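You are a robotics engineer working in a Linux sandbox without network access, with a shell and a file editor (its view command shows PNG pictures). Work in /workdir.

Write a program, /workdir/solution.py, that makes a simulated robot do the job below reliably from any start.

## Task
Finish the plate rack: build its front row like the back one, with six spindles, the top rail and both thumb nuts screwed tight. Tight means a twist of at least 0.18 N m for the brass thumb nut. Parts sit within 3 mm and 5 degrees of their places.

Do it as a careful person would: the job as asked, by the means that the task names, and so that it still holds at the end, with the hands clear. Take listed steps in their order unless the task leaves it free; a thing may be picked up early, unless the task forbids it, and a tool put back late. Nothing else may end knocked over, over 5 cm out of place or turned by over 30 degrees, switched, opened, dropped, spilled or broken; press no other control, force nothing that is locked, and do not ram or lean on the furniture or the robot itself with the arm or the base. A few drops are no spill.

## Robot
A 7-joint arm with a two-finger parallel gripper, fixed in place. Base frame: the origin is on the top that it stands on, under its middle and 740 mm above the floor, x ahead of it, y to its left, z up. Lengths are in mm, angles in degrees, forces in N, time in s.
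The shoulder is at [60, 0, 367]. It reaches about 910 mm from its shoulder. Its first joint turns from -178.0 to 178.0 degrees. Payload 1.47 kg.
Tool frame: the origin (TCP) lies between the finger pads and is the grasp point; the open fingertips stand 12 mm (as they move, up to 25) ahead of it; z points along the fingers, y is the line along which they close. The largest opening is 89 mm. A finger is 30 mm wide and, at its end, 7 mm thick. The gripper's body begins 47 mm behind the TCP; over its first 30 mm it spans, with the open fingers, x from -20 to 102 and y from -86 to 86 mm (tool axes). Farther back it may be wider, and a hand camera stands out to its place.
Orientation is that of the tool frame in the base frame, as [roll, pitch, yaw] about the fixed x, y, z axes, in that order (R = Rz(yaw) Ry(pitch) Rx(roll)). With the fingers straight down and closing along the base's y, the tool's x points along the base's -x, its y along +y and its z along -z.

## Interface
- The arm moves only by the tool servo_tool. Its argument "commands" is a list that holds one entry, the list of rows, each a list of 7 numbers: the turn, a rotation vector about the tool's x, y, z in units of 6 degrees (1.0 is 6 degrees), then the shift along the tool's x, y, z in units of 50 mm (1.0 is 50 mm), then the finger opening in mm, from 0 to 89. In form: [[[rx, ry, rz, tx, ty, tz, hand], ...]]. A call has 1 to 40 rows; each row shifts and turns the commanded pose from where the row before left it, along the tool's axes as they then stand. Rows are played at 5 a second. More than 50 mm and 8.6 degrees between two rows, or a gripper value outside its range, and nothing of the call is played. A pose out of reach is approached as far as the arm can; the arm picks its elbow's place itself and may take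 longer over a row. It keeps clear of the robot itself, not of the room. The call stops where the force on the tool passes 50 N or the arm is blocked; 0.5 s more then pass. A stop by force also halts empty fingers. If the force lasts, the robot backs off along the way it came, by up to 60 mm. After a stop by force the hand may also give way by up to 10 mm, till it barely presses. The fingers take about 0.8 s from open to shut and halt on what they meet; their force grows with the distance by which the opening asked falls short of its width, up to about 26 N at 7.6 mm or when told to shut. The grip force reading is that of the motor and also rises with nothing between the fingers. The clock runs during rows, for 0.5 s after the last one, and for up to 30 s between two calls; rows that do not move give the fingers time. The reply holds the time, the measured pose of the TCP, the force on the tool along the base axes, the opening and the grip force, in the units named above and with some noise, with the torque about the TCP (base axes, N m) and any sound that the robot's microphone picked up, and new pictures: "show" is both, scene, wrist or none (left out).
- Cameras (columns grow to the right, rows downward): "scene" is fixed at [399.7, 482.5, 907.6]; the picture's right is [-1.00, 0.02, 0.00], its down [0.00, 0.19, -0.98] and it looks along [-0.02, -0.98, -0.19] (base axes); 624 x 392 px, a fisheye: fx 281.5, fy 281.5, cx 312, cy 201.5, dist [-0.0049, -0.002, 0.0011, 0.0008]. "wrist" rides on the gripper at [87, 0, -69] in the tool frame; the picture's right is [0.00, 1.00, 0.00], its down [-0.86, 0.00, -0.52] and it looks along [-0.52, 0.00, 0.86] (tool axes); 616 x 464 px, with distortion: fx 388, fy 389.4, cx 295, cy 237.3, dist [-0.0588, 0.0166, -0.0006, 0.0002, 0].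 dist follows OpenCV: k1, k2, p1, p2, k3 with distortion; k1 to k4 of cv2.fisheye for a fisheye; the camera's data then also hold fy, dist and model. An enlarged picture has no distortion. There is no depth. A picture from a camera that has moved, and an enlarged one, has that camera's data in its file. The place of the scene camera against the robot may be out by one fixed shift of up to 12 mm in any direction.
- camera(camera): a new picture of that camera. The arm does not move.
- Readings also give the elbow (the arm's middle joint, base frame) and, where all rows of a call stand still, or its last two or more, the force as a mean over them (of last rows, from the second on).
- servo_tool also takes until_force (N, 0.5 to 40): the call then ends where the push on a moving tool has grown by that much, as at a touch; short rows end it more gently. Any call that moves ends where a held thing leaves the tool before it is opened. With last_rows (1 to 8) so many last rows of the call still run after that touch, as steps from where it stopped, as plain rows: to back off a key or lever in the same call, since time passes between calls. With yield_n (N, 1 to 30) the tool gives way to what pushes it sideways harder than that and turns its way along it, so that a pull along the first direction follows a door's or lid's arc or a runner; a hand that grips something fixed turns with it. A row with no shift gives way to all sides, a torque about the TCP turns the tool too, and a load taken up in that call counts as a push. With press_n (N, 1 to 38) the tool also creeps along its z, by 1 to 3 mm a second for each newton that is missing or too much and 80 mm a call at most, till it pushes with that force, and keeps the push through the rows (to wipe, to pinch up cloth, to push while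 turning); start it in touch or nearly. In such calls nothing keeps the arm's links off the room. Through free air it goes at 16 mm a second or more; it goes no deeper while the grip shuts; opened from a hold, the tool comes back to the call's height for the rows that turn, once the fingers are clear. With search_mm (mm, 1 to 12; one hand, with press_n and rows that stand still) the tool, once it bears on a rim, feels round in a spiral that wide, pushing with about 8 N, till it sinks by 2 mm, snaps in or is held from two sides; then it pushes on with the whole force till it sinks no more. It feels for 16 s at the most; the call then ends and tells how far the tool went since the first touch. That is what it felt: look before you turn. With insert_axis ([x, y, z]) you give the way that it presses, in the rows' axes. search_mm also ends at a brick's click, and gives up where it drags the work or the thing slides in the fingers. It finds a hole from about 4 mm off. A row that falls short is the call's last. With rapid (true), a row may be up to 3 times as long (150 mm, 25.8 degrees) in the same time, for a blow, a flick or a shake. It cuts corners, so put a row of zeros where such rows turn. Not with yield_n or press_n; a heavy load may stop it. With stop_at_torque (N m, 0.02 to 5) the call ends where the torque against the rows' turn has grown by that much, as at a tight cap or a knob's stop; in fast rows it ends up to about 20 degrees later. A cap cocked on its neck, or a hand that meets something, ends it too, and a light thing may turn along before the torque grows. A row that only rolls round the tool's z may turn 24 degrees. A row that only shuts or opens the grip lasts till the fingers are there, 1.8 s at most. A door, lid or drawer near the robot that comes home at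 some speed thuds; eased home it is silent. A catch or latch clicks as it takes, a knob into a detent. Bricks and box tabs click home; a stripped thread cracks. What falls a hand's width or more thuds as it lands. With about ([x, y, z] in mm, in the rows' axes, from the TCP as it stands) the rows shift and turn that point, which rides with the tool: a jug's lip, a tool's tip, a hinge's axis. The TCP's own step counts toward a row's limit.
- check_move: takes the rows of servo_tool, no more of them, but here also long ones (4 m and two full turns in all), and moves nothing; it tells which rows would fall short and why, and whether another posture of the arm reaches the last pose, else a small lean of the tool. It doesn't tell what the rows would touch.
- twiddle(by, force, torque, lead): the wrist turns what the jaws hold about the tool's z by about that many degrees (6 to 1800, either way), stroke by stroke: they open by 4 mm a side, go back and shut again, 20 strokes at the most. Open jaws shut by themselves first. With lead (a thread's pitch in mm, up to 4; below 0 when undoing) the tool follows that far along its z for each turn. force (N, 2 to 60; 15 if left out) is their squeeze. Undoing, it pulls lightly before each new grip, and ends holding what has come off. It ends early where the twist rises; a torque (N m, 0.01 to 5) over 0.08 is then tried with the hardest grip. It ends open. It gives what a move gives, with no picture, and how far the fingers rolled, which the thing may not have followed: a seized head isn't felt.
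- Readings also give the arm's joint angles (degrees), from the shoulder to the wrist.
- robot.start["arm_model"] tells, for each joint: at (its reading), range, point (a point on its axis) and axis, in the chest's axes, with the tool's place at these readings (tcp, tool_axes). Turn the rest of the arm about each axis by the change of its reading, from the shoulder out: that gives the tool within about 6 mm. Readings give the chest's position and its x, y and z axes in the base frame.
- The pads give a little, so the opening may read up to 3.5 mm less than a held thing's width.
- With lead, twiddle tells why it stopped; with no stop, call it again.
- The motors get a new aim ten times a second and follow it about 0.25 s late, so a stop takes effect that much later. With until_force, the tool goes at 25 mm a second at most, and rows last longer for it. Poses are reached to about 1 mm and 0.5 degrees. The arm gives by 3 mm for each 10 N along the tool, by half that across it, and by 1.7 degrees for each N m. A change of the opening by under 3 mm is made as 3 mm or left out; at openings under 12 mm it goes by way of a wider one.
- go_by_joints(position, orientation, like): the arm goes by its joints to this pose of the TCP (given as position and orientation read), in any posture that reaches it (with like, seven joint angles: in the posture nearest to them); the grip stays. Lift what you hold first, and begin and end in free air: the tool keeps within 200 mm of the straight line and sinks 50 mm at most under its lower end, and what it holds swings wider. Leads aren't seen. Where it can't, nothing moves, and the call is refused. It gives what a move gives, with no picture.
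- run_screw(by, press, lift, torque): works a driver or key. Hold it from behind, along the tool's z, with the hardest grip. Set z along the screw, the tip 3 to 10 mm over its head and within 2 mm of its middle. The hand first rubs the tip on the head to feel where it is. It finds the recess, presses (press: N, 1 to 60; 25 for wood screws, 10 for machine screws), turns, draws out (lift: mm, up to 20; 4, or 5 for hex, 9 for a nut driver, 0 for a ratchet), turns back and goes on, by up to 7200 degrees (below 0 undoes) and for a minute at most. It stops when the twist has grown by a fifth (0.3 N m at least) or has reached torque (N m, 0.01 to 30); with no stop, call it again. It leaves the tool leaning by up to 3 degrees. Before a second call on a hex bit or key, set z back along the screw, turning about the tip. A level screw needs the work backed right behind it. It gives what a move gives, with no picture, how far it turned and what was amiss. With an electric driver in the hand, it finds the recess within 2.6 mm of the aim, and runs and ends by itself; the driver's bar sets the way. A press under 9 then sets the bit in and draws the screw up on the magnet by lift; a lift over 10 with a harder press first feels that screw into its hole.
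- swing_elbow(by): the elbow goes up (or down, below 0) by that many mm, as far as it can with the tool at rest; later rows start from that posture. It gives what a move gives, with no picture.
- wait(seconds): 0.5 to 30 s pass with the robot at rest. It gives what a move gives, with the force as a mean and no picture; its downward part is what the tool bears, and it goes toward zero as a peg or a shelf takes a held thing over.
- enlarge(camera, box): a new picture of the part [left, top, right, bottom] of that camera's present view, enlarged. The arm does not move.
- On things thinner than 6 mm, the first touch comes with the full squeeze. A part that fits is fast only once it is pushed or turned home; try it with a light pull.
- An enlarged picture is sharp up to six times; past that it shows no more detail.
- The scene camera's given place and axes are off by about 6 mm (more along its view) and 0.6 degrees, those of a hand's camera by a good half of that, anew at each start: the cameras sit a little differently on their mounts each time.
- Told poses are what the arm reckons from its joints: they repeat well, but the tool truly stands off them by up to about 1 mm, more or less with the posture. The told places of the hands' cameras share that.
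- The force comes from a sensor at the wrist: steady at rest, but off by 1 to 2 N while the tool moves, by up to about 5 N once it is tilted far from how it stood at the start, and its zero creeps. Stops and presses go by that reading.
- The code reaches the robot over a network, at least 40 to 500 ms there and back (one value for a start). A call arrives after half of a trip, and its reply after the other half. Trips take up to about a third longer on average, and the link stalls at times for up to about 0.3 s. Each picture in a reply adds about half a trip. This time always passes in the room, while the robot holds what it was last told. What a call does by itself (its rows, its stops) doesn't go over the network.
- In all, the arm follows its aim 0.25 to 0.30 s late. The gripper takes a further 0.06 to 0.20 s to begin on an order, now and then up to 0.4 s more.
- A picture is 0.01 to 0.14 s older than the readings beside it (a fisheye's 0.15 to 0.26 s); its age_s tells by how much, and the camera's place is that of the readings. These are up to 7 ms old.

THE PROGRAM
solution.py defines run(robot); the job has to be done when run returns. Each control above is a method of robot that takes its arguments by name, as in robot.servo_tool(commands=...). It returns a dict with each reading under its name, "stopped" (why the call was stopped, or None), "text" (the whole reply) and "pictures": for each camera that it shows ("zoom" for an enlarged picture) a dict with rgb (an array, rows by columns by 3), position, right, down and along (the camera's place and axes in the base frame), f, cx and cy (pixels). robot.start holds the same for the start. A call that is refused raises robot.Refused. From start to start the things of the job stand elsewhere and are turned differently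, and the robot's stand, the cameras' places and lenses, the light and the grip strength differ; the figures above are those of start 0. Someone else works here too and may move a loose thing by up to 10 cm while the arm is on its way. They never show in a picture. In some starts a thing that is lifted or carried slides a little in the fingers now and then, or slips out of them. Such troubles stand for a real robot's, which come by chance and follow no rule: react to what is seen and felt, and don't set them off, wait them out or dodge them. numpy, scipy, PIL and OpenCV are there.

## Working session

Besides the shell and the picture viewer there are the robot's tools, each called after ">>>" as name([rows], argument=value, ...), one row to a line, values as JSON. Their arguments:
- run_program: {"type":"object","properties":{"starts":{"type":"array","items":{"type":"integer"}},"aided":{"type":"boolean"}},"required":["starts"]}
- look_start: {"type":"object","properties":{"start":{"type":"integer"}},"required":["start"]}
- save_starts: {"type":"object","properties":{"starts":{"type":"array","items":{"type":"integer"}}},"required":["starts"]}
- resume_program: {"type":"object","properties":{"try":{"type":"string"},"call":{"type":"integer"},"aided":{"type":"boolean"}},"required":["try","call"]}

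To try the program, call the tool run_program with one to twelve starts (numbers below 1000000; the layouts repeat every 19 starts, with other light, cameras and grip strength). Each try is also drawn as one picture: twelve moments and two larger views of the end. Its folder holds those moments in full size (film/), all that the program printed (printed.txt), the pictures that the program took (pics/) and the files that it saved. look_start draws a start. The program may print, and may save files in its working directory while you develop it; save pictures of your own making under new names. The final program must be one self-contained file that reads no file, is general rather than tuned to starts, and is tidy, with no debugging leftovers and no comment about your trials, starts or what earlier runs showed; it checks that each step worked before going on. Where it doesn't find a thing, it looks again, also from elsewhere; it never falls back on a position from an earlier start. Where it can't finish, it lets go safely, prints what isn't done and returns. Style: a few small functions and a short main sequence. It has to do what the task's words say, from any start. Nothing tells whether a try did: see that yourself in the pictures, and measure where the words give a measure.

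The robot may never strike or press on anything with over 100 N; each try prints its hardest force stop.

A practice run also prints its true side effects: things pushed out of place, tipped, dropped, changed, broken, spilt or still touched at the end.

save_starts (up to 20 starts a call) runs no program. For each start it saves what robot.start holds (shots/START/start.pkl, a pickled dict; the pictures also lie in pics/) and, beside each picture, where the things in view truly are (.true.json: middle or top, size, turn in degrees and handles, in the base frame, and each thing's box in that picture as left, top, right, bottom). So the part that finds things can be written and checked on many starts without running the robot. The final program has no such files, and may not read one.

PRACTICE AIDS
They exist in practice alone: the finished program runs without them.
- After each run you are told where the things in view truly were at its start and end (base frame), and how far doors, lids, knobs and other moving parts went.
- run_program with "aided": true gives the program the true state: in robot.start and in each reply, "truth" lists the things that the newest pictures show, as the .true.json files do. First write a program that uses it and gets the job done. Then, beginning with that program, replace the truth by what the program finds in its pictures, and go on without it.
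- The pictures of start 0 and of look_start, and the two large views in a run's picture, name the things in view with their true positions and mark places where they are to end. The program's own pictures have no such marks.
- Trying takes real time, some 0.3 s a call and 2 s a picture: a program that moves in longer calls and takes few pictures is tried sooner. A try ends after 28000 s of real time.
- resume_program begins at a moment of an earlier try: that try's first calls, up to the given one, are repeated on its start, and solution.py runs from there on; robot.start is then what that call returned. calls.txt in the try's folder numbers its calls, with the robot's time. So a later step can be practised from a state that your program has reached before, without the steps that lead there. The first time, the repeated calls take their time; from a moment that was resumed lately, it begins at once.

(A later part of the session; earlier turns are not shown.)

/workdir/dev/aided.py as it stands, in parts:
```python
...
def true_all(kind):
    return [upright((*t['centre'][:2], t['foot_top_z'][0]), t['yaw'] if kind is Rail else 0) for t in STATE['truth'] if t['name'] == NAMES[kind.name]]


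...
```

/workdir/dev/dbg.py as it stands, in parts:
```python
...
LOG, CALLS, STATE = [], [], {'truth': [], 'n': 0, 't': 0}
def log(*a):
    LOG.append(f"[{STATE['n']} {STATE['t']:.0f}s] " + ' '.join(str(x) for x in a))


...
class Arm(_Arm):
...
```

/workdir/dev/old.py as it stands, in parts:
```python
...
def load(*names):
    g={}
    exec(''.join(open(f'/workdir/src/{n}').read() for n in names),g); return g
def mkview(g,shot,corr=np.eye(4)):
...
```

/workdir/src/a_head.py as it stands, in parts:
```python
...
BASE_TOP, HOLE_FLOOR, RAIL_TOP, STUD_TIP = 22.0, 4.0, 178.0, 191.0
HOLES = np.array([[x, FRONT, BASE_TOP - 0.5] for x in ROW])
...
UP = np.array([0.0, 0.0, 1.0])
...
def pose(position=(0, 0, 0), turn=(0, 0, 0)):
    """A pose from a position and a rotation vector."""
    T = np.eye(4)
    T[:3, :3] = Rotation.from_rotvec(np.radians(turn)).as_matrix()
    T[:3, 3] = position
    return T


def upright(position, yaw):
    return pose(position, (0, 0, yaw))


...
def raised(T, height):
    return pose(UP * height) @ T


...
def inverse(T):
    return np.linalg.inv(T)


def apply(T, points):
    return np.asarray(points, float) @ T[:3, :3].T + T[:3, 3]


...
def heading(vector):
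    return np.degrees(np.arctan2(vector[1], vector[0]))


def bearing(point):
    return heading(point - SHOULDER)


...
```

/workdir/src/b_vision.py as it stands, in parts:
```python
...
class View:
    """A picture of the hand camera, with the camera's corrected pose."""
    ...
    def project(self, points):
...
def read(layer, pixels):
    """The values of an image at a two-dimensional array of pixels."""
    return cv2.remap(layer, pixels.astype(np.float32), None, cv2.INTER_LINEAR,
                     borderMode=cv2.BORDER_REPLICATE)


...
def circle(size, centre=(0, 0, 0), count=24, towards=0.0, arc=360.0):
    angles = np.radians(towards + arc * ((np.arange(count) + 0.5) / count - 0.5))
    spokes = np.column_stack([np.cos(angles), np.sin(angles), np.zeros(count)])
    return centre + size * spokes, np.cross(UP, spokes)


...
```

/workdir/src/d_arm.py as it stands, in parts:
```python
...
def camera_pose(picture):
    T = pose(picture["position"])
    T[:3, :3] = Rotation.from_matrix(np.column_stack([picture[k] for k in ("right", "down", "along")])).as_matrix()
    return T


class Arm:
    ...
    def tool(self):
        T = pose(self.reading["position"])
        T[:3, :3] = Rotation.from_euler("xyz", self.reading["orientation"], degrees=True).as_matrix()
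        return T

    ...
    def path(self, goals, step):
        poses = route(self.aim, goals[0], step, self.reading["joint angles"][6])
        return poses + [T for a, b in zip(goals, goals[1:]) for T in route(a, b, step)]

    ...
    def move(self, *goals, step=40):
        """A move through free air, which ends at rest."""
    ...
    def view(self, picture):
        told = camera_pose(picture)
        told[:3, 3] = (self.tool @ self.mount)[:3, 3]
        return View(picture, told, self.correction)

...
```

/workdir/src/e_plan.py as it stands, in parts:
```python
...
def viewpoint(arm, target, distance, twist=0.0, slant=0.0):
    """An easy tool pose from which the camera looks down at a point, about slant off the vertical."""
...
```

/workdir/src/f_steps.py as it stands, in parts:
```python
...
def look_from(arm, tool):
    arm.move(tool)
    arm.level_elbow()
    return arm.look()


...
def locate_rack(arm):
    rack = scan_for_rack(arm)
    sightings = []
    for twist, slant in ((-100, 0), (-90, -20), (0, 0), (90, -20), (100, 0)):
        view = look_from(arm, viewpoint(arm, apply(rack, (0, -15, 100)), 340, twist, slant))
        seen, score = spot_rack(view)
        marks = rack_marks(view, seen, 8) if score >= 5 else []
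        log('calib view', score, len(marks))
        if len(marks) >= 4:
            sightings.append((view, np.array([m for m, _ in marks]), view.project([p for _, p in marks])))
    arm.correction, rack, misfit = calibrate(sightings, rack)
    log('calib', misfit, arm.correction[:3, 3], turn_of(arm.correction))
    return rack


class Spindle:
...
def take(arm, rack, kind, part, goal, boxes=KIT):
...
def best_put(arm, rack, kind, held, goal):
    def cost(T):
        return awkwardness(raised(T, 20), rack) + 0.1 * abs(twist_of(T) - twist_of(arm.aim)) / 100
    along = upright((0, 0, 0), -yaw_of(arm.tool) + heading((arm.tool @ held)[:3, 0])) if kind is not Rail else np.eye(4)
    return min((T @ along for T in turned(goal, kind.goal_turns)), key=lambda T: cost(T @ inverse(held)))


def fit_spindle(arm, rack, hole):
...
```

>>> run_program(starts=[0,9,18,1,2,3], aided=true)

```text
start 0: the program ran to its end; ended at 140 s after 88 calls; force stops 0; side effects: none; picture: runs/016_start0/film.png
truly, at the start (base frame, mm): plate rack middle [574.0, 78.0, 231.0], turned 90.0 degrees; maple spindle middle [648.0, -163.0, 220.0], turned 90.0 degrees; maple spindle middle [578.0, -162.0, 220.0], turned 90.0 degrees; maple spindle middle [508.0, -162.0, 220.0], turned 90.0 degrees; maple spindle middle [650.0, 317.0, 220.0], turned 90.0 degrees; maple spindle middle [580.0, 318.0, 220.0], turned 90.0 degrees; maple spindle middle [510.0, 318.0, 220.0], turned 90.0 degrees; walnut top rail middle [729.0, 77.0, 153.0], turned 90.0 degrees; brass thumb nut middle [723.0, -163.0, 142.0], turned 90.0 degrees; brass thumb nut middle [725.0, 317.0, 142.0], turned 90.0 degrees
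truly, at the end (base frame, mm): plate rack middle [574.0, 78.0, 231.0], turned 90.0 degrees; maple spindle middle [634.0, 56.0, 224.0], turned 134.0 degrees; maple spindle middle [634.0, 14.0, 224.0], turned 134.0 degrees; maple spindle middle [286.0, -168.0, 126.0], turned -144.0 degrees; maple spindle middle [650.0, 317.0, 220.0], turned 90.0 degrees; maple spindle middle [580.0, 318.0, 220.0], turned 90.0 degrees; maple spindle middle [510.0, 318.0, 220.0], turned 90.0 degrees; walnut top rail middle [729.0, 77.0, 153.0], turned 90.0 degrees; brass thumb nut middle [723.0, -163.0, 142.0], turned 90.0 degrees; cup hinge middle [430.0, -285.0, 142.0], turned 85.0 degrees; plate rack kit board middle [609.0, 78.0, 139.0], turned 90.0 degrees; cup hinge middle [380.0, -283.0, 142.0], turned 92.0 degrees; cup hinge middle [433.0, -358.0, 142.0], turned 88.0 degrees; cup hinge middle [328.0, -287.0, 142.0], turned 93.0 degrees; cup hinge middle [381.0, -361.0, 142.0], turned 91.0 degrees; cup hinge tray middle [380.0, -360.0, 135.0], turned 90.0 degrees
<run_path>.Trouble: the arm was stopped: stopped in row 10: the held thing left the tool; the commanded pose is now the measured one
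end 88 139.5

start 9: the program ran to its end; ended at 251 s after 141 calls; force stops 0; side effects: none; picture: runs/016_start9/film.png
truly, at the start (base frame, mm): plate rack middle [430.0, -377.0, 111.0], turned -177.0 degrees; maple spindle middle [666.0, -291.0, 100.0], turned -177.0 degrees; maple spindle middle [670.0, -361.0, 100.0], turned -177.0 degrees; maple spindle middle [673.0, -431.0, 100.0], turned -177.0 degrees; maple spindle middle [187.0, -313.0, 100.0], turned -177.0 degrees; maple spindle middle [190.0, -383.0, 100.0], turned -177.0 degrees; maple spindle middle [193.0, -452.0, 100.0], turned -177.0 degrees; walnut top rail middle [423.0, -222.0, 33.0], turned -177.0 degrees; brass thumb nut middle [660.0, -202.0, 22.0], turned 35.0 degrees; brass thumb nut middle [183.0, -238.0, 22.0], turned -177.0 degrees; plate rack kit board middle [428.0, -342.0, 19.0], turned -177.0 degrees
truly, at the end (base frame, mm): plate rack middle [430.0, -377.0, 111.0], turned -177.0 degrees; maple spindle middle [448.0, -316.0, 104.0], turned 170.0 degrees; maple spindle middle [490.0, -314.0, 104.0], turned 170.0 degrees; maple spindle middle [532.0, -312.0, 104.0], turned -100.0 degrees; maple spindle middle [406.0, -318.0, 104.0], turned -161.0 degrees; maple spindle middle [364.0, -319.0, 104.0], turned -144.0 degrees; maple spindle middle [323.0, -321.0, 104.0], turned -175.0 degrees; walnut top rail middle [423.0, -222.0, 33.0], turned -177.0 degrees; brass thumb nut middle [660.0, -202.0, 22.0], turned 35.0 degrees; brass thumb nut middle [183.0, -238.0, 22.0], turned -177.0 degrees; plate rack kit board middle [428.0, -342.0, 19.0], turned -177.0 degrees
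end 141 250.9

start 18: the program ran to its end; ended at 276 s after 156 calls; force stops 0; side effects: none; picture: runs/016_start18/film.png
truly, at the start (base frame, mm): plate rack middle [344.0, 158.0, 111.0], turned -89.0 degrees; maple spindle middle [266.0, 398.0, 100.0], turned -89.0 degrees; maple spindle middle [336.0, 398.0, 100.0], turned -89.0 degrees; maple spindle middle [406.0, 399.0, 100.0], turned -89.0 degrees; maple spindle middle [271.0, -82.0, 100.0], turned -89.0 degrees; maple spindle middle [341.0, -82.0, 100.0], turned -89.0 degrees; maple spindle middle [411.0, -81.0, 100.0], turned -89.0 degrees; walnut top rail middle [189.0, 157.0, 33.0], turned -89.0 degrees; brass thumb nut middle [196.0, -83.0, 22.0], turned -89.0 degrees; plate rack kit board middle [309.0, 158.0, 19.0], turned -89.0 degrees
truly, at the end (base frame, mm): plate rack middle [344.0, 158.0, 111.0], turned -89.0 degrees; maple spindle middle [283.0, 179.0, 104.0], turned -119.0 degrees; maple spindle middle [284.0, 137.0, 104.0], turned -28.0 degrees; maple spindle middle [284.0, 95.0, 104.0], turned -44.0 degrees; maple spindle middle [285.0, 53.0, 104.0], turned -29.0 degrees; walnut top rail middle [189.0, 157.0, 33.0], turned -89.0 degrees; brass thumb nut middle [196.0, -83.0, 22.0], turned -89.0 degrees; plate rack kit board middle [309.0, 158.0, 19.0], turned -89.0 degrees
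end 156 275.8

start 1: the program ran to its end; ended at 245 s after 137 calls; force stops 0; side effects: none; picture: runs/016_start1/film.png
truly, at the start (base frame, mm): plate rack middle [562.0, 87.0, 231.0], turned 91.0 degrees; maple spindle middle [639.0, -152.0, 220.0], turned 91.0 degrees; maple spindle middle [569.0, -152.0, 220.0], turned 91.0 degrees; maple spindle middle [499.0, -153.0, 220.0], turned 91.0 degrees; maple spindle middle [635.0, 328.0, 220.0], turned 91.0 degrees; maple spindle middle [565.0, 327.0, 220.0], turned 91.0 degrees; maple spindle middle [495.0, 327.0, 220.0], turned 91.0 degrees; walnut top rail middle [717.0, 89.0, 153.0], turned 91.0 degrees; brass thumb nut middle [714.0, -151.0, 142.0], turned 91.0 degrees; brass thumb nut middle [710.0, 329.0, 142.0], turned 91.0 degrees; plate rack kit board middle [597.0, 88.0, 139.0], turned 91.0 degrees
truly, at the end (base frame, mm): plate rack middle [562.0, 87.0, 231.0], turned 91.0 degrees; maple spindle middle [622.0, 67.0, 224.0], turned 135.0 degrees; maple spindle middle [622.0, 25.0, 224.0], turned 136.0 degrees; maple spindle middle [623.0, -17.0, 224.0], turned 106.0 degrees; maple spindle middle [622.0, 109.0, 224.0], turned 90.0 degrees; maple spindle middle [621.0, 151.0, 224.0], turned 91.0 degrees; maple spindle middle [621.0, 193.0, 224.0], turned 76.0 degrees; walnut top rail middle [717.0, 89.0, 153.0], turned 91.0 degrees; brass thumb nut middle [714.0, -151.0, 142.0], turned 91.0 degrees; brass thumb nut middle [710.0, 329.0, 142.0], turned 91.0 degrees; plate rack kit board middle [597.0, 88.0, 139.0], turned 91.0 degrees
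end 137 244.5

start 2: the program ran to its end; ended at 276 s after 142 calls; force stops 0; side effects: none; picture: runs/016_start2/film.png
truly, at the start (base frame, mm): plate rack middle [358.0, 155.0, 111.0], turned -92.0 degrees; maple spindle middle [292.0, 398.0, 100.0], turned -92.0 degrees; maple spindle middle [362.0, 395.0, 100.0], turned -92.0 degrees; maple spindle middle [432.0, 393.0, 100.0], turned -92.0 degrees; maple spindle middle [275.0, -82.0, 100.0], turned -92.0 degrees; maple spindle middle [344.0, -84.0, 100.0], turned -92.0 degrees; maple spindle middle [414.0, -87.0, 100.0], turned -92.0 degrees; walnut top rail middle [203.0, 161.0, 33.0], turned -92.0 degrees; brass thumb nut middle [200.0, -79.0, 22.0], turned -92.0 degrees; plate rack kit board middle [323.0, 157.0, 19.0], turned -92.0 degrees
truly, at the end (base frame, mm): plate rack middle [358.0, 155.0, 111.0], turned -92.0 degrees; maple spindle middle [299.0, 179.0, 104.0], turned -108.0 degrees; maple spindle middle [301.0, 221.0, 104.0], turned -108.0 degrees; maple spindle middle [302.0, 262.0, 104.0], turned -95.0 degrees; maple spindle middle [298.0, 136.0, 104.0], turned -33.0 degrees; maple spindle middle [296.0, 94.0, 104.0], turned -50.0 degrees; maple spindle middle [294.0, 52.0, 104.0], turned -32.0 degrees; walnut top rail middle [203.0, 161.0, 33.0], turned -92.0 degrees; brass thumb nut middle [200.0, -79.0, 22.0], turned -92.0 degrees; plate rack kit board middle [323.0, 157.0, 19.0], turned -92.0 degrees
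end 142 275.7

start 3: the program ran to its end; ended at 282 s after 152 calls; force stops 0; side effects: none; picture: runs/016_start3/film.png
truly, at the start (base frame, mm): plate rack middle [350.0, 427.0, 111.0], turned -93.0 degrees; maple spindle middle [289.0, 670.0, 100.0], turned -93.0 degrees; maple spindle middle [359.0, 667.0, 100.0], turned -93.0 degrees; maple spindle middle [428.0, 663.0, 100.0], turned -93.0 degrees; maple spindle middle [262.0, 191.0, 100.0], turned -93.0 degrees; maple spindle middle [332.0, 187.0, 100.0], turned -93.0 degrees; maple spindle middle [402.0, 183.0, 100.0], turned -93.0 degrees; walnut top rail middle [196.0, 435.0, 33.0], turned -93.0 degrees; brass thumb nut middle [214.0, 674.0, 22.0], turned -93.0 degrees; brass thumb nut middle [188.0, 195.0, 22.0], turned -93.0 degrees
truly, at the end (base frame, mm): plate rack middle [350.0, 427.0, 111.0], turned -93.0 degrees; maple spindle middle [291.0, 451.0, 104.0], turned -126.0 degrees; maple spindle middle [294.0, 493.0, 104.0], turned -111.0 degrees; maple spindle middle [296.0, 535.0, 104.0], turned -15.0 degrees; maple spindle middle [289.0, 409.0, 104.0], turned -97.0 degrees; maple spindle middle [287.0, 367.0, 104.0], turned -81.0 degrees; maple spindle middle [285.0, 325.0, 104.0], turned -97.0 degrees; walnut top rail middle [196.0, 435.0, 33.0], turned -93.0 degrees; brass thumb nut middle [214.0, 674.0, 22.0], turned -93.0 degrees; brass thumb nut middle [188.0, 195.0, 22.0], turned -93.0 degrees; plate rack kit board middle [316.0, 429.0, 19.0], turned -93.0 degrees
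end 152 281.7
```

```bash
cd /workdir; for d in runs/016*; do echo $d; grep -hE "SLID|MOVED|heard|left the|out of reach|False|fall short|AFTER|depth [^01]" $d/log.txt | grep -v "^<run" | cut -c1-250; done
```

```text
runs/016_start0
[87 136s]   ! servo_tool ['play', 'move', 'fit_spindle'] stopped in row 10: the held thing left the tool; the commanded pose is now the measured one {} [541.6, -118.4, 322.7] 0.0 [7.0, 5.9, -21.6, 111.0, 2.3, 63.9, 21.9]
[88 140s] AFTER [([286.0, -168.0, 126.0], -144.0, 90)]
runs/016_start1
[42 75s] spindle -21.0 depth -0.6 [-0.4, 0.1, 1.4]
[59 106s] spindle -63.0 depth -0.5 [-0.2, 0.0, 1.0]
[77 138s] spindle -105.0 depth -0.5 [0.0, -0.4, 0.8]
[99 178s] spindle 21.0 depth -0.4 [0.1, 0.6, 0.5]
[117 209s] spindle 63.0 depth -0.4 [0.2, 0.2, 1.2]
[135 242s] spindle 105.0 depth -0.3 [0.0, 0.2, 0.6]
runs/016_start18
[43 82s] spindle -21.0 depth -0.7 [0.0, 0.0, 0.7]
[88 157s] spindle -105.0 depth -0.9 [-0.1, 0.3, 0.8]
[115 203s] spindle 21.0 depth -0.3 [-0.8, 0.4, 1.4]
[132 235s] spindle 63.0 depth -0.3 [-0.2, -0.3, 0.8]
[154 273s] spindle 105.0 depth -0.5 [-0.3, -0.4, 0.7]
runs/016_start2
[43 86s] spindle -21.0 depth -0.5 [0.7, 0.0, 0.9]
[63 123s] spindle -63.0 depth -0.4 [0.2, 0.4, 1.1]
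[85 163s] spindle -105.0 depth -0.3 [0.4, 0.1, 0.5]
[121 236s] spindle 63.0 depth -0.3 [0.1, 0.0, 0.9]
[140 272s] spindle 105.0 depth -0.1 [0.3, 0.5, 0.9]
runs/016_start3
runs/016_start9
[117 211s] spindle 63.0 depth -0.0 [0.4, -0.2, 0.7]
```

View /workdir/runs/016_start0/film.png

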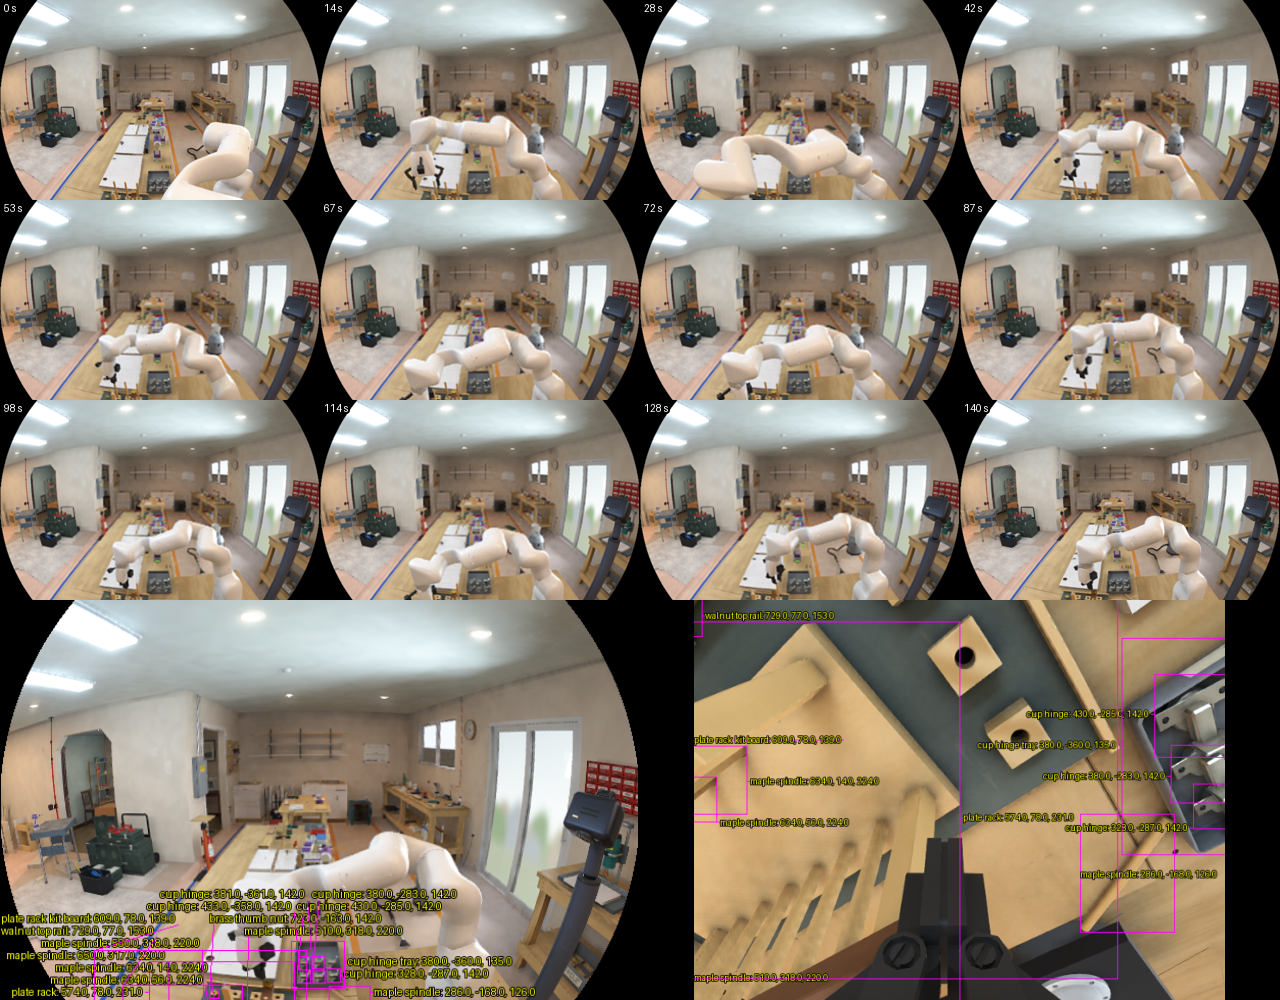

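```bash
cd /workdir; cat > dev/calls.py <<'E'
import pickle,sys
D=pickle.load(open(sys.argv[1]+'/calls.pkl','rb'))
for c in D['calls']:
    if int(sys.argv[2])<=c['n']<=int(sys.argv[3]):
        r=c['r']; print(c['n'],c['name'],c['who'][:3],r.get('time_s'),r.get('position'),r.get('orientation'),r.get('ft_force'),r.get('opening'),(r.get('stopped') or '')[:50],r.get('heard',''),[(t['centre'],t['tilt']) for t in r.get('truth',[]) if t['tilt']])
E
python dev/calls.py runs/016_start0 80 90; tail -5 runs/016_start0/calls.txt | cut -c1-400
```

```text
80 servo_tool ['play', 'move', 'place'] 124.0 [508.2, -162.5, 339.7] [179.7, 0.3, -44.9] [0.3, 0.1, 0.2] 29.6   []
81 servo_tool ['play', 'move', 'place'] 125.2 [508.3, -162.3, 338.7] [-179.9, -0.1, -44.8] [0.3, 0.1, 0.3] 29.6   []
82 servo_tool ['play', 'move', 'place'] 126.4 [508.3, -161.4, 338.8] [-179.9, -0.1, -45.3] [0.3, 0.0, 0.2] 29.6   []
83 servo_tool ['play', 'move', 'place'] 127.6 [507.3, -162.4, 339.7] [-179.9, -0.1, -44.8] [0.3, 0.2, 0.0] 29.6   []
84 servo_tool ['play', 'feel_down', 'take'] 130.4 [507.5, -162.6, 287.3] [-179.9, -0.1, -44.9] [0.1, -0.1, 0.1] 29.6   []
85 servo_tool ['play', 'grip', 'take'] 131.8 [507.2, -162.5, 287.1] [-179.9, -0.1, -44.9] [0.1, -0.1, 0.0] 12.2   []
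86 servo_tool ['play', 'move', 'take'] 133.6 [507.2, -162.5, 321.6] [-179.9, -0.1, -44.9] [-0.1, -0.1, 0.0] 12.2   []
87 servo_tool ['play', 'move', 'fit_spindle'] 135.9 [541.6, -118.4, 322.7] [179.7, 0.3, -37.4] [0.1, 0.2, -0.4] 0.0 stopped in row 10: the held thing left the tool; t  [([434.0, -67.0, 139.0], 93)]
87 start [] 0.0 [349.5, 403.6, 455.2] [-180.0, 0.0, 180.0] [0.0, 0.0, 0.0] 88.9   []
88 wait [] 139.5 [541.8, -118.6, 323.0] [179.8, 0.1, -37.4] [-0.1, -0.1, 0.0] 0.0   [([286.0, -168.0, 126.0], 90)]
84 130.4 s servo_tool
85 131.8 s servo_tool
86 133.6 s servo_tool
87 135.9 s servo_tool
88 139.5 s wait
```

```bash
cd /workdir; cat > dev/data.py <<'E'
import pickle, glob, sys, os, time, numpy as np, cv2
np.set_printoptions(precision=2, suppress=True, linewidth=190)
def load(*names):
    g = {'log': print}
    for n in names: exec(compile(open(f'/workdir/src/{n}').read(), n, 'exec'), g)
    return g
SRC = sorted(os.path.basename(f) for f in glob.glob('/workdir/src/*.py'))
G = load(*SRC); globals().update({k: v for k, v in G.items() if not k.startswith('__')})
class Shot: pass
def shots(run, who=None):
    D = pickle.load(open(f'{run}/calls.pkl', 'rb')); last = None; truth = []; out = []
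    files = {int(os.path.basename(f)[:3]) if os.path.basename(f)[3] == '_' else int(os.path.basename(f)[:4]): f for f in glob.glob(f'{run}/pics/*.png') if 'scene' not in f}
    for c in D['calls']:
        if 'position' in c['r']: last = c['r']
        if c['r'].get('truth'): truth = c['r']['truth']
        for cam, p in c['pics'].items():
            if cam == 'scene' or c['n'] == 0 or (who and not any(w in c['who'] for w in who)): continue
            s = Shot(); s.n, s.who, s.cam, s.r, s.truth, s.run = c['n'], c['who'], cam, last, truth, run
            s.file = files[c['n'] + D.get('offset', 0)]
            s.tool = pose(last['position']); s.tool[:3, :3] = Rotation.from_euler('xyz', last['orientation'], degrees=True).as_matrix()
            told = camera_pose(p); told[:3, 3] = (s.tool @ D['mount'])[:3, 3]
            s.load = lambda p=p, s=s, told=told: View(dict(p, rgb=cv2.imread(s.file)[..., ::-1]), told, D['correction'])
            out.append(s)
    return out
def true(s, name):
    return [t for t in s.truth if t['name'] == {'s': 'maple spindle', 'r': 'walnut top rail', 'n': 'brass thumb nut', 'k': 'plate rack'}[name]]
def foot(t): return upright((*t['centre'][:2], t['foot_top_z'][0]), t['yaw'])
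def draw(view, T, outline, im=None, k=1, col=(0, 255, 0)):
    if im is None: im = cv2.resize(np.clip(view.rgb, 0, 255).astype(np.uint8), None, fx=k, fy=k, interpolation=cv2.INTER_CUBIC)
    if T is not None:
        for p in (view.project(apply(T, outline[0])) + .5) * k - .5: cv2.circle(im, tuple(int(v * 16) for v in np.clip(p, -9999, 9999)), 16, col, -1, cv2.LINE_AA, 4)
    return im
def sheet(ims, cols, w=616, h=464, out='/workdir/pics/m.png'):
    M = np.zeros((h * ((len(ims) + cols - 1) // cols), w * cols, 3), np.uint8)
    for i, im in enumerate(ims):
        k = min(w / im.shape[1], h / im.shape[0]); im = cv2.resize(np.clip(im, 0, 255).astype(np.uint8), None, fx=k, fy=k, interpolation=cv2.INTER_AREA)[:h, :w]
        M[i // cols * h:i // cols * h + im.shape[0], i % cols * w:i % cols * w + im.shape[1]] = im
    cv2.imwrite(out, M[..., ::-1])
def label(im, t):
    im = np.ascontiguousarray(np.clip(im, 0, 255).astype(np.uint8)); cv2.putText(im, t, (4, int(im.shape[0] / 18)), 0, im.shape[0] / 600, (255, 0, 255), max(1, im.shape[0] // 250)); return im
E
python - <<'E'
import sys; sys.path.insert(0,'dev')
from data import *
ims=[]
for run in ('runs/016_start18','runs/016_start3','runs/016_start1','runs/016_start9'):
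    S=shots(run)
    print(run,[(s.n,s.who[1],s.cam[0]) for s in S][:14])
    i=[k for k,s in enumerate(S) if 'take' in s.who][1]
    j=[k for k,s in enumerate(S) if 'take' in s.who][0]
    ims+=[s.load().rgb for s in [S[j-2]]+S[i:i+4]]
sheet(ims,5,400,300)
E
```

```text
Traceback (most recent call last):
  File "<stdin>", line 5, in <module>
  File "/workdir/dev/data.py", line 19, in shots
    s.file = files[c['n'] + D.get('offset', 0)]
             ~~~~~^^^^^^^^^^^^^^^^^^^^^^^^^^^^^
KeyError: 3
```

View /workdir/pics/m.png

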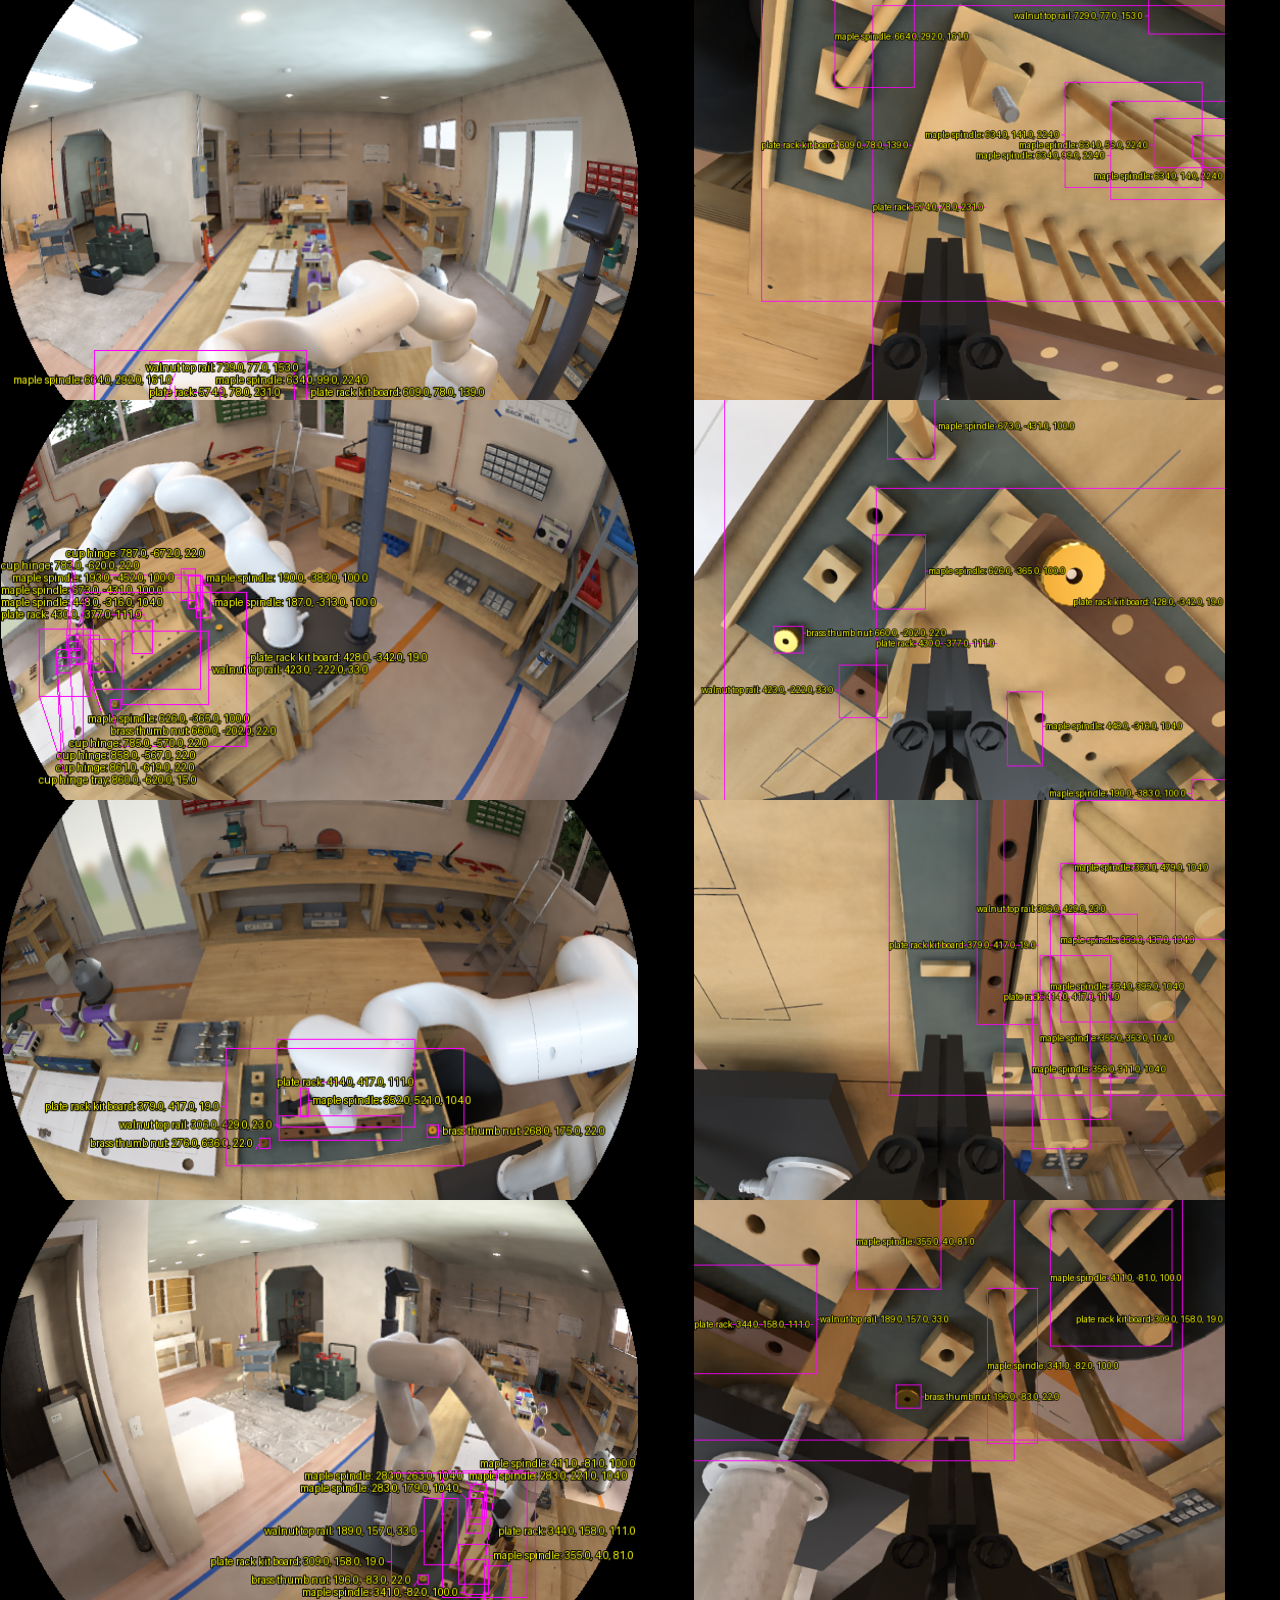

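```bash
cd /workdir; ls runs/016_start18/pics | grep png | tr '\n' ' '; echo; head -12 runs/016_start18/calls.txt; python - <<'E'
import pickle
D=pickle.load(open('runs/016_start18/calls.pkl','rb'))
print([(c['n'],list(c['pics'])[0][0]) for c in D['calls'] if c['pics']])
E
```

```text
000_scene.png 000_wrist.png 004_wrist.png 008_wrist.png 010_wrist.png 013_wrist.png 017_wrist.png 020_wrist.png 023_wrist.png 027_wrist.png 033_wrist.png 046_wrist.png 047_zoom.png 048_zoom.png 063_wrist.png 073_wrist.png 074_zoom.png 075_zoom.png 081_wrist.png 082_zoom.png 083_zoom.png 094_wrist.png 103_wrist.png 104_zoom.png 105_zoom.png 116_wrist.png 125_wrist.png 126_zoom.png 127_zoom.png 135_wrist.png 136_zoom.png 137_zoom.png 147_wrist.png 156_wrist.png 157_zoom.png 158_zoom.png 167_wrist.png 177_wrist.png 178_zoom.png 179_zoom.png 
1 2.0 s servo_tool
2 7.7 s servo_tool
3 7.9 s camera
4 11.9 s servo_tool
5 13.2 s swing_elbow
6 13.4 s camera
7 15.7 s servo_tool
8 15.9 s camera
9 19.9 s servo_tool
10 20.1 s camera
11 24.2 s servo_tool
12 25.7 s swing_elbow
[(0, 's'), (3, 'w'), (6, 'w'), (8, 'w'), (10, 'w'), (13, 'w'), (16, 'w'), (18, 'w'), (21, 'w'), (26, 'w'), (36, 'w'), (37, 'z'), (38, 'z'), (50, 'w'), (57, 'w'), (58, 'z'), (59, 'z'), (64, 'w'), (65, 'z'), (66, 'z'), (75, 'w'), (82, 'w'), (83, 'z'), (84, 'z'), (94, 'w'), (101, 'w'), (102, 'z'), (103, 'z'), (110, 'w'), (111, 'z'), (112, 'z'), (121, 'w'), (128, 'w'), (129, 'z'), (130, 'z'), (138, 'w'), (147, 'w'), (148, 'z'), (149, 'z')]
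```

```bash
cd /workdir; python - <<'E'
s=open('dev/data.py').read()
a=s.index("    files = {"); b=s.index("    for c in D['calls']")
s=s[:a]+"""    names = sorted((f for f in glob.glob(f'{run}/pics/*.png') if 'scene' not in f), key=lambda f: int(os.path.basename(f).split('_')[0]))
    ns = [c['n'] for c in D['calls'] if c['name'] != 'start' and set(c['pics']) - {'scene'}]
    files = dict(zip(ns[::-1], names[::-1]))
"""+s[b:]
s=s.replace("c['n'] == 0 or","c['name'] == 'start' or").replace("files[c['n'] + D.get('offset', 0)]","files[c['n']]")
open('dev/data.py','w').write(s)
E
python - <<'E'
import sys; sys.path.insert(0,'dev')
from data import *
ims=[]
for run in ('runs/016_start18','runs/016_start3','runs/016_start1','runs/016_start9'):
    S=shots(run)
    i=[k for k,s in enumerate(S) if 'take' in s.who][1]
    j=[k for k,s in enumerate(S) if 'take' in s.who][0]
    ims+=[s.load().rgb for s in [S[j-2]]+S[i:i+4]]
sheet(ims,5,400,300)
E
```

```text
(no output)
```

View /workdir/pics/m.png

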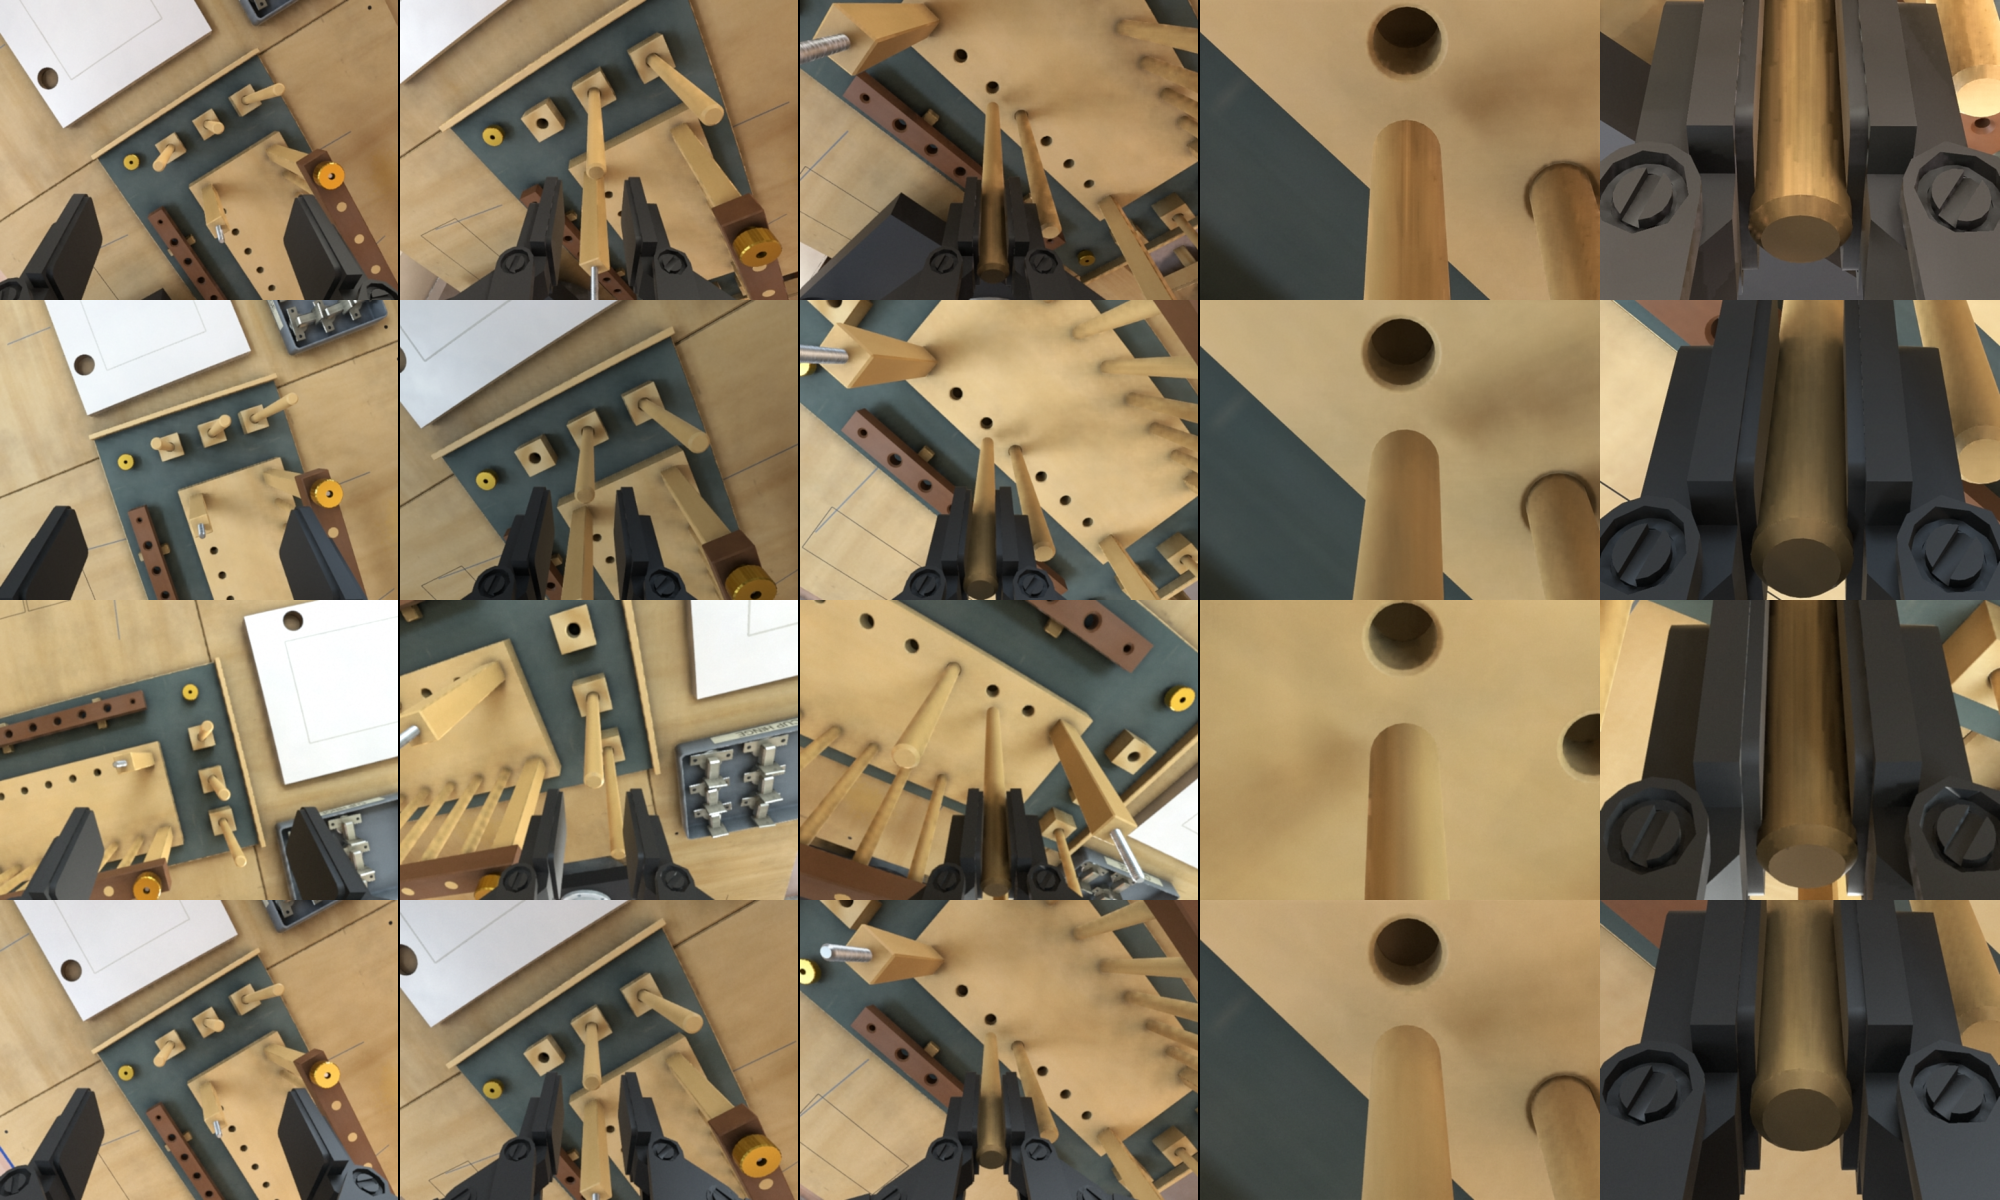

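```bash
cd /workdir; cat > dev/exp_drop.py <<'E'


def survey(arm, centre):
    return [look_from(arm, viewpoint(arm, centre + apply(upright((0, 0, 0), bearing(centre)), (x, y, 0)), 380))
            for x, y in ((-70, 0), (40, -85), (40, 85))]


def drop_survey(arm, centre): return survey(arm, centre)
def end_survey(arm, centre): return survey(arm, centre)


def run(robot):
    arm = Arm(robot)
    rng = np.random.default_rng(int(abs(robot.start['position'][0]) * 10))
    rack = locate_rack(arm)
    for side in (-1, 1):
        end_survey(arm, apply(rack, (side * 220, -40, 60)))
    for k, hole in enumerate(HOLES[[2, 1, 0, 3, 4, 5]]):
        if k in (0, 3):
            fit_spindle(arm, rack, hole); continue
        spindles = [upright((*t['centre'][:2], t['foot_top_z'][0]), 0) for t in STATE['truth'] if t['name'] == 'maple spindle' and t['tilt'] < 3
                    and abs(apply(inverse(rack), t['centre'])[0] - np.sign(hole[0]) * 240) < 15]
        if not spindles: continue
        part = spindles[rng.integers(len(spindles))]
        goal = rack @ pose((*hole[:2], HOLE_FLOOR))
        held, _ = take(arm, rack, Spindle, part, goal)
        goal = best_put(arm, rack, Spindle, held, goal)
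        over = raised(goal, Spindle.lift) @ inverse(held)
        here = apply(inverse(rack), part[:3, 3]); side = np.sign(here[0])
        shift = lambda T, x, y: pose((apply(rack, (x, y, 0)) - T[:3, 3]) * (1, 1, 0)) @ T
        poses = arm.path([shift(arm.aim, side * 196, here[1]), shift(over, side * 196, 0), shift(over, hole[0], 0)], 18)
        n = rng.integers(2, len(poses))
        rows = arm.rows(poses[:n + 3])
        for r in rows[n - 1:]: r[6] = 24.
        arm.reading = robot.servo_tool(commands=[rows]); arm.aim = poses[:n + 3][-1]; arm.opening = 89
        arm.move(raised(arm.aim, 70))
        arm.reading = robot.wait(seconds=3)
        drop_survey(arm, arm.aim[:3, 3] * (1, 1, 0) + UP * (rack[2, 3] + 50))
        log('AFTER', [(apply(inverse(rack), t['centre']).round().tolist(), round(t['yaw'] - heading(rack[:3, 0])), t['tilt']) for t in STATE['truth'] if t['name'] == 'maple spindle' and (t['tilt'] or abs(abs(apply(inverse(rack), t['centre'])[0]) - 196) < 30)])
E
cat src/a_head.py src/b_vision.py src/d_arm.py src/e_plan.py src/f_steps.py dev/aided.py dev/exp_drop.py dev/dbg.py > solution.py; python -c "import solution"
```

```text
(no output)
```

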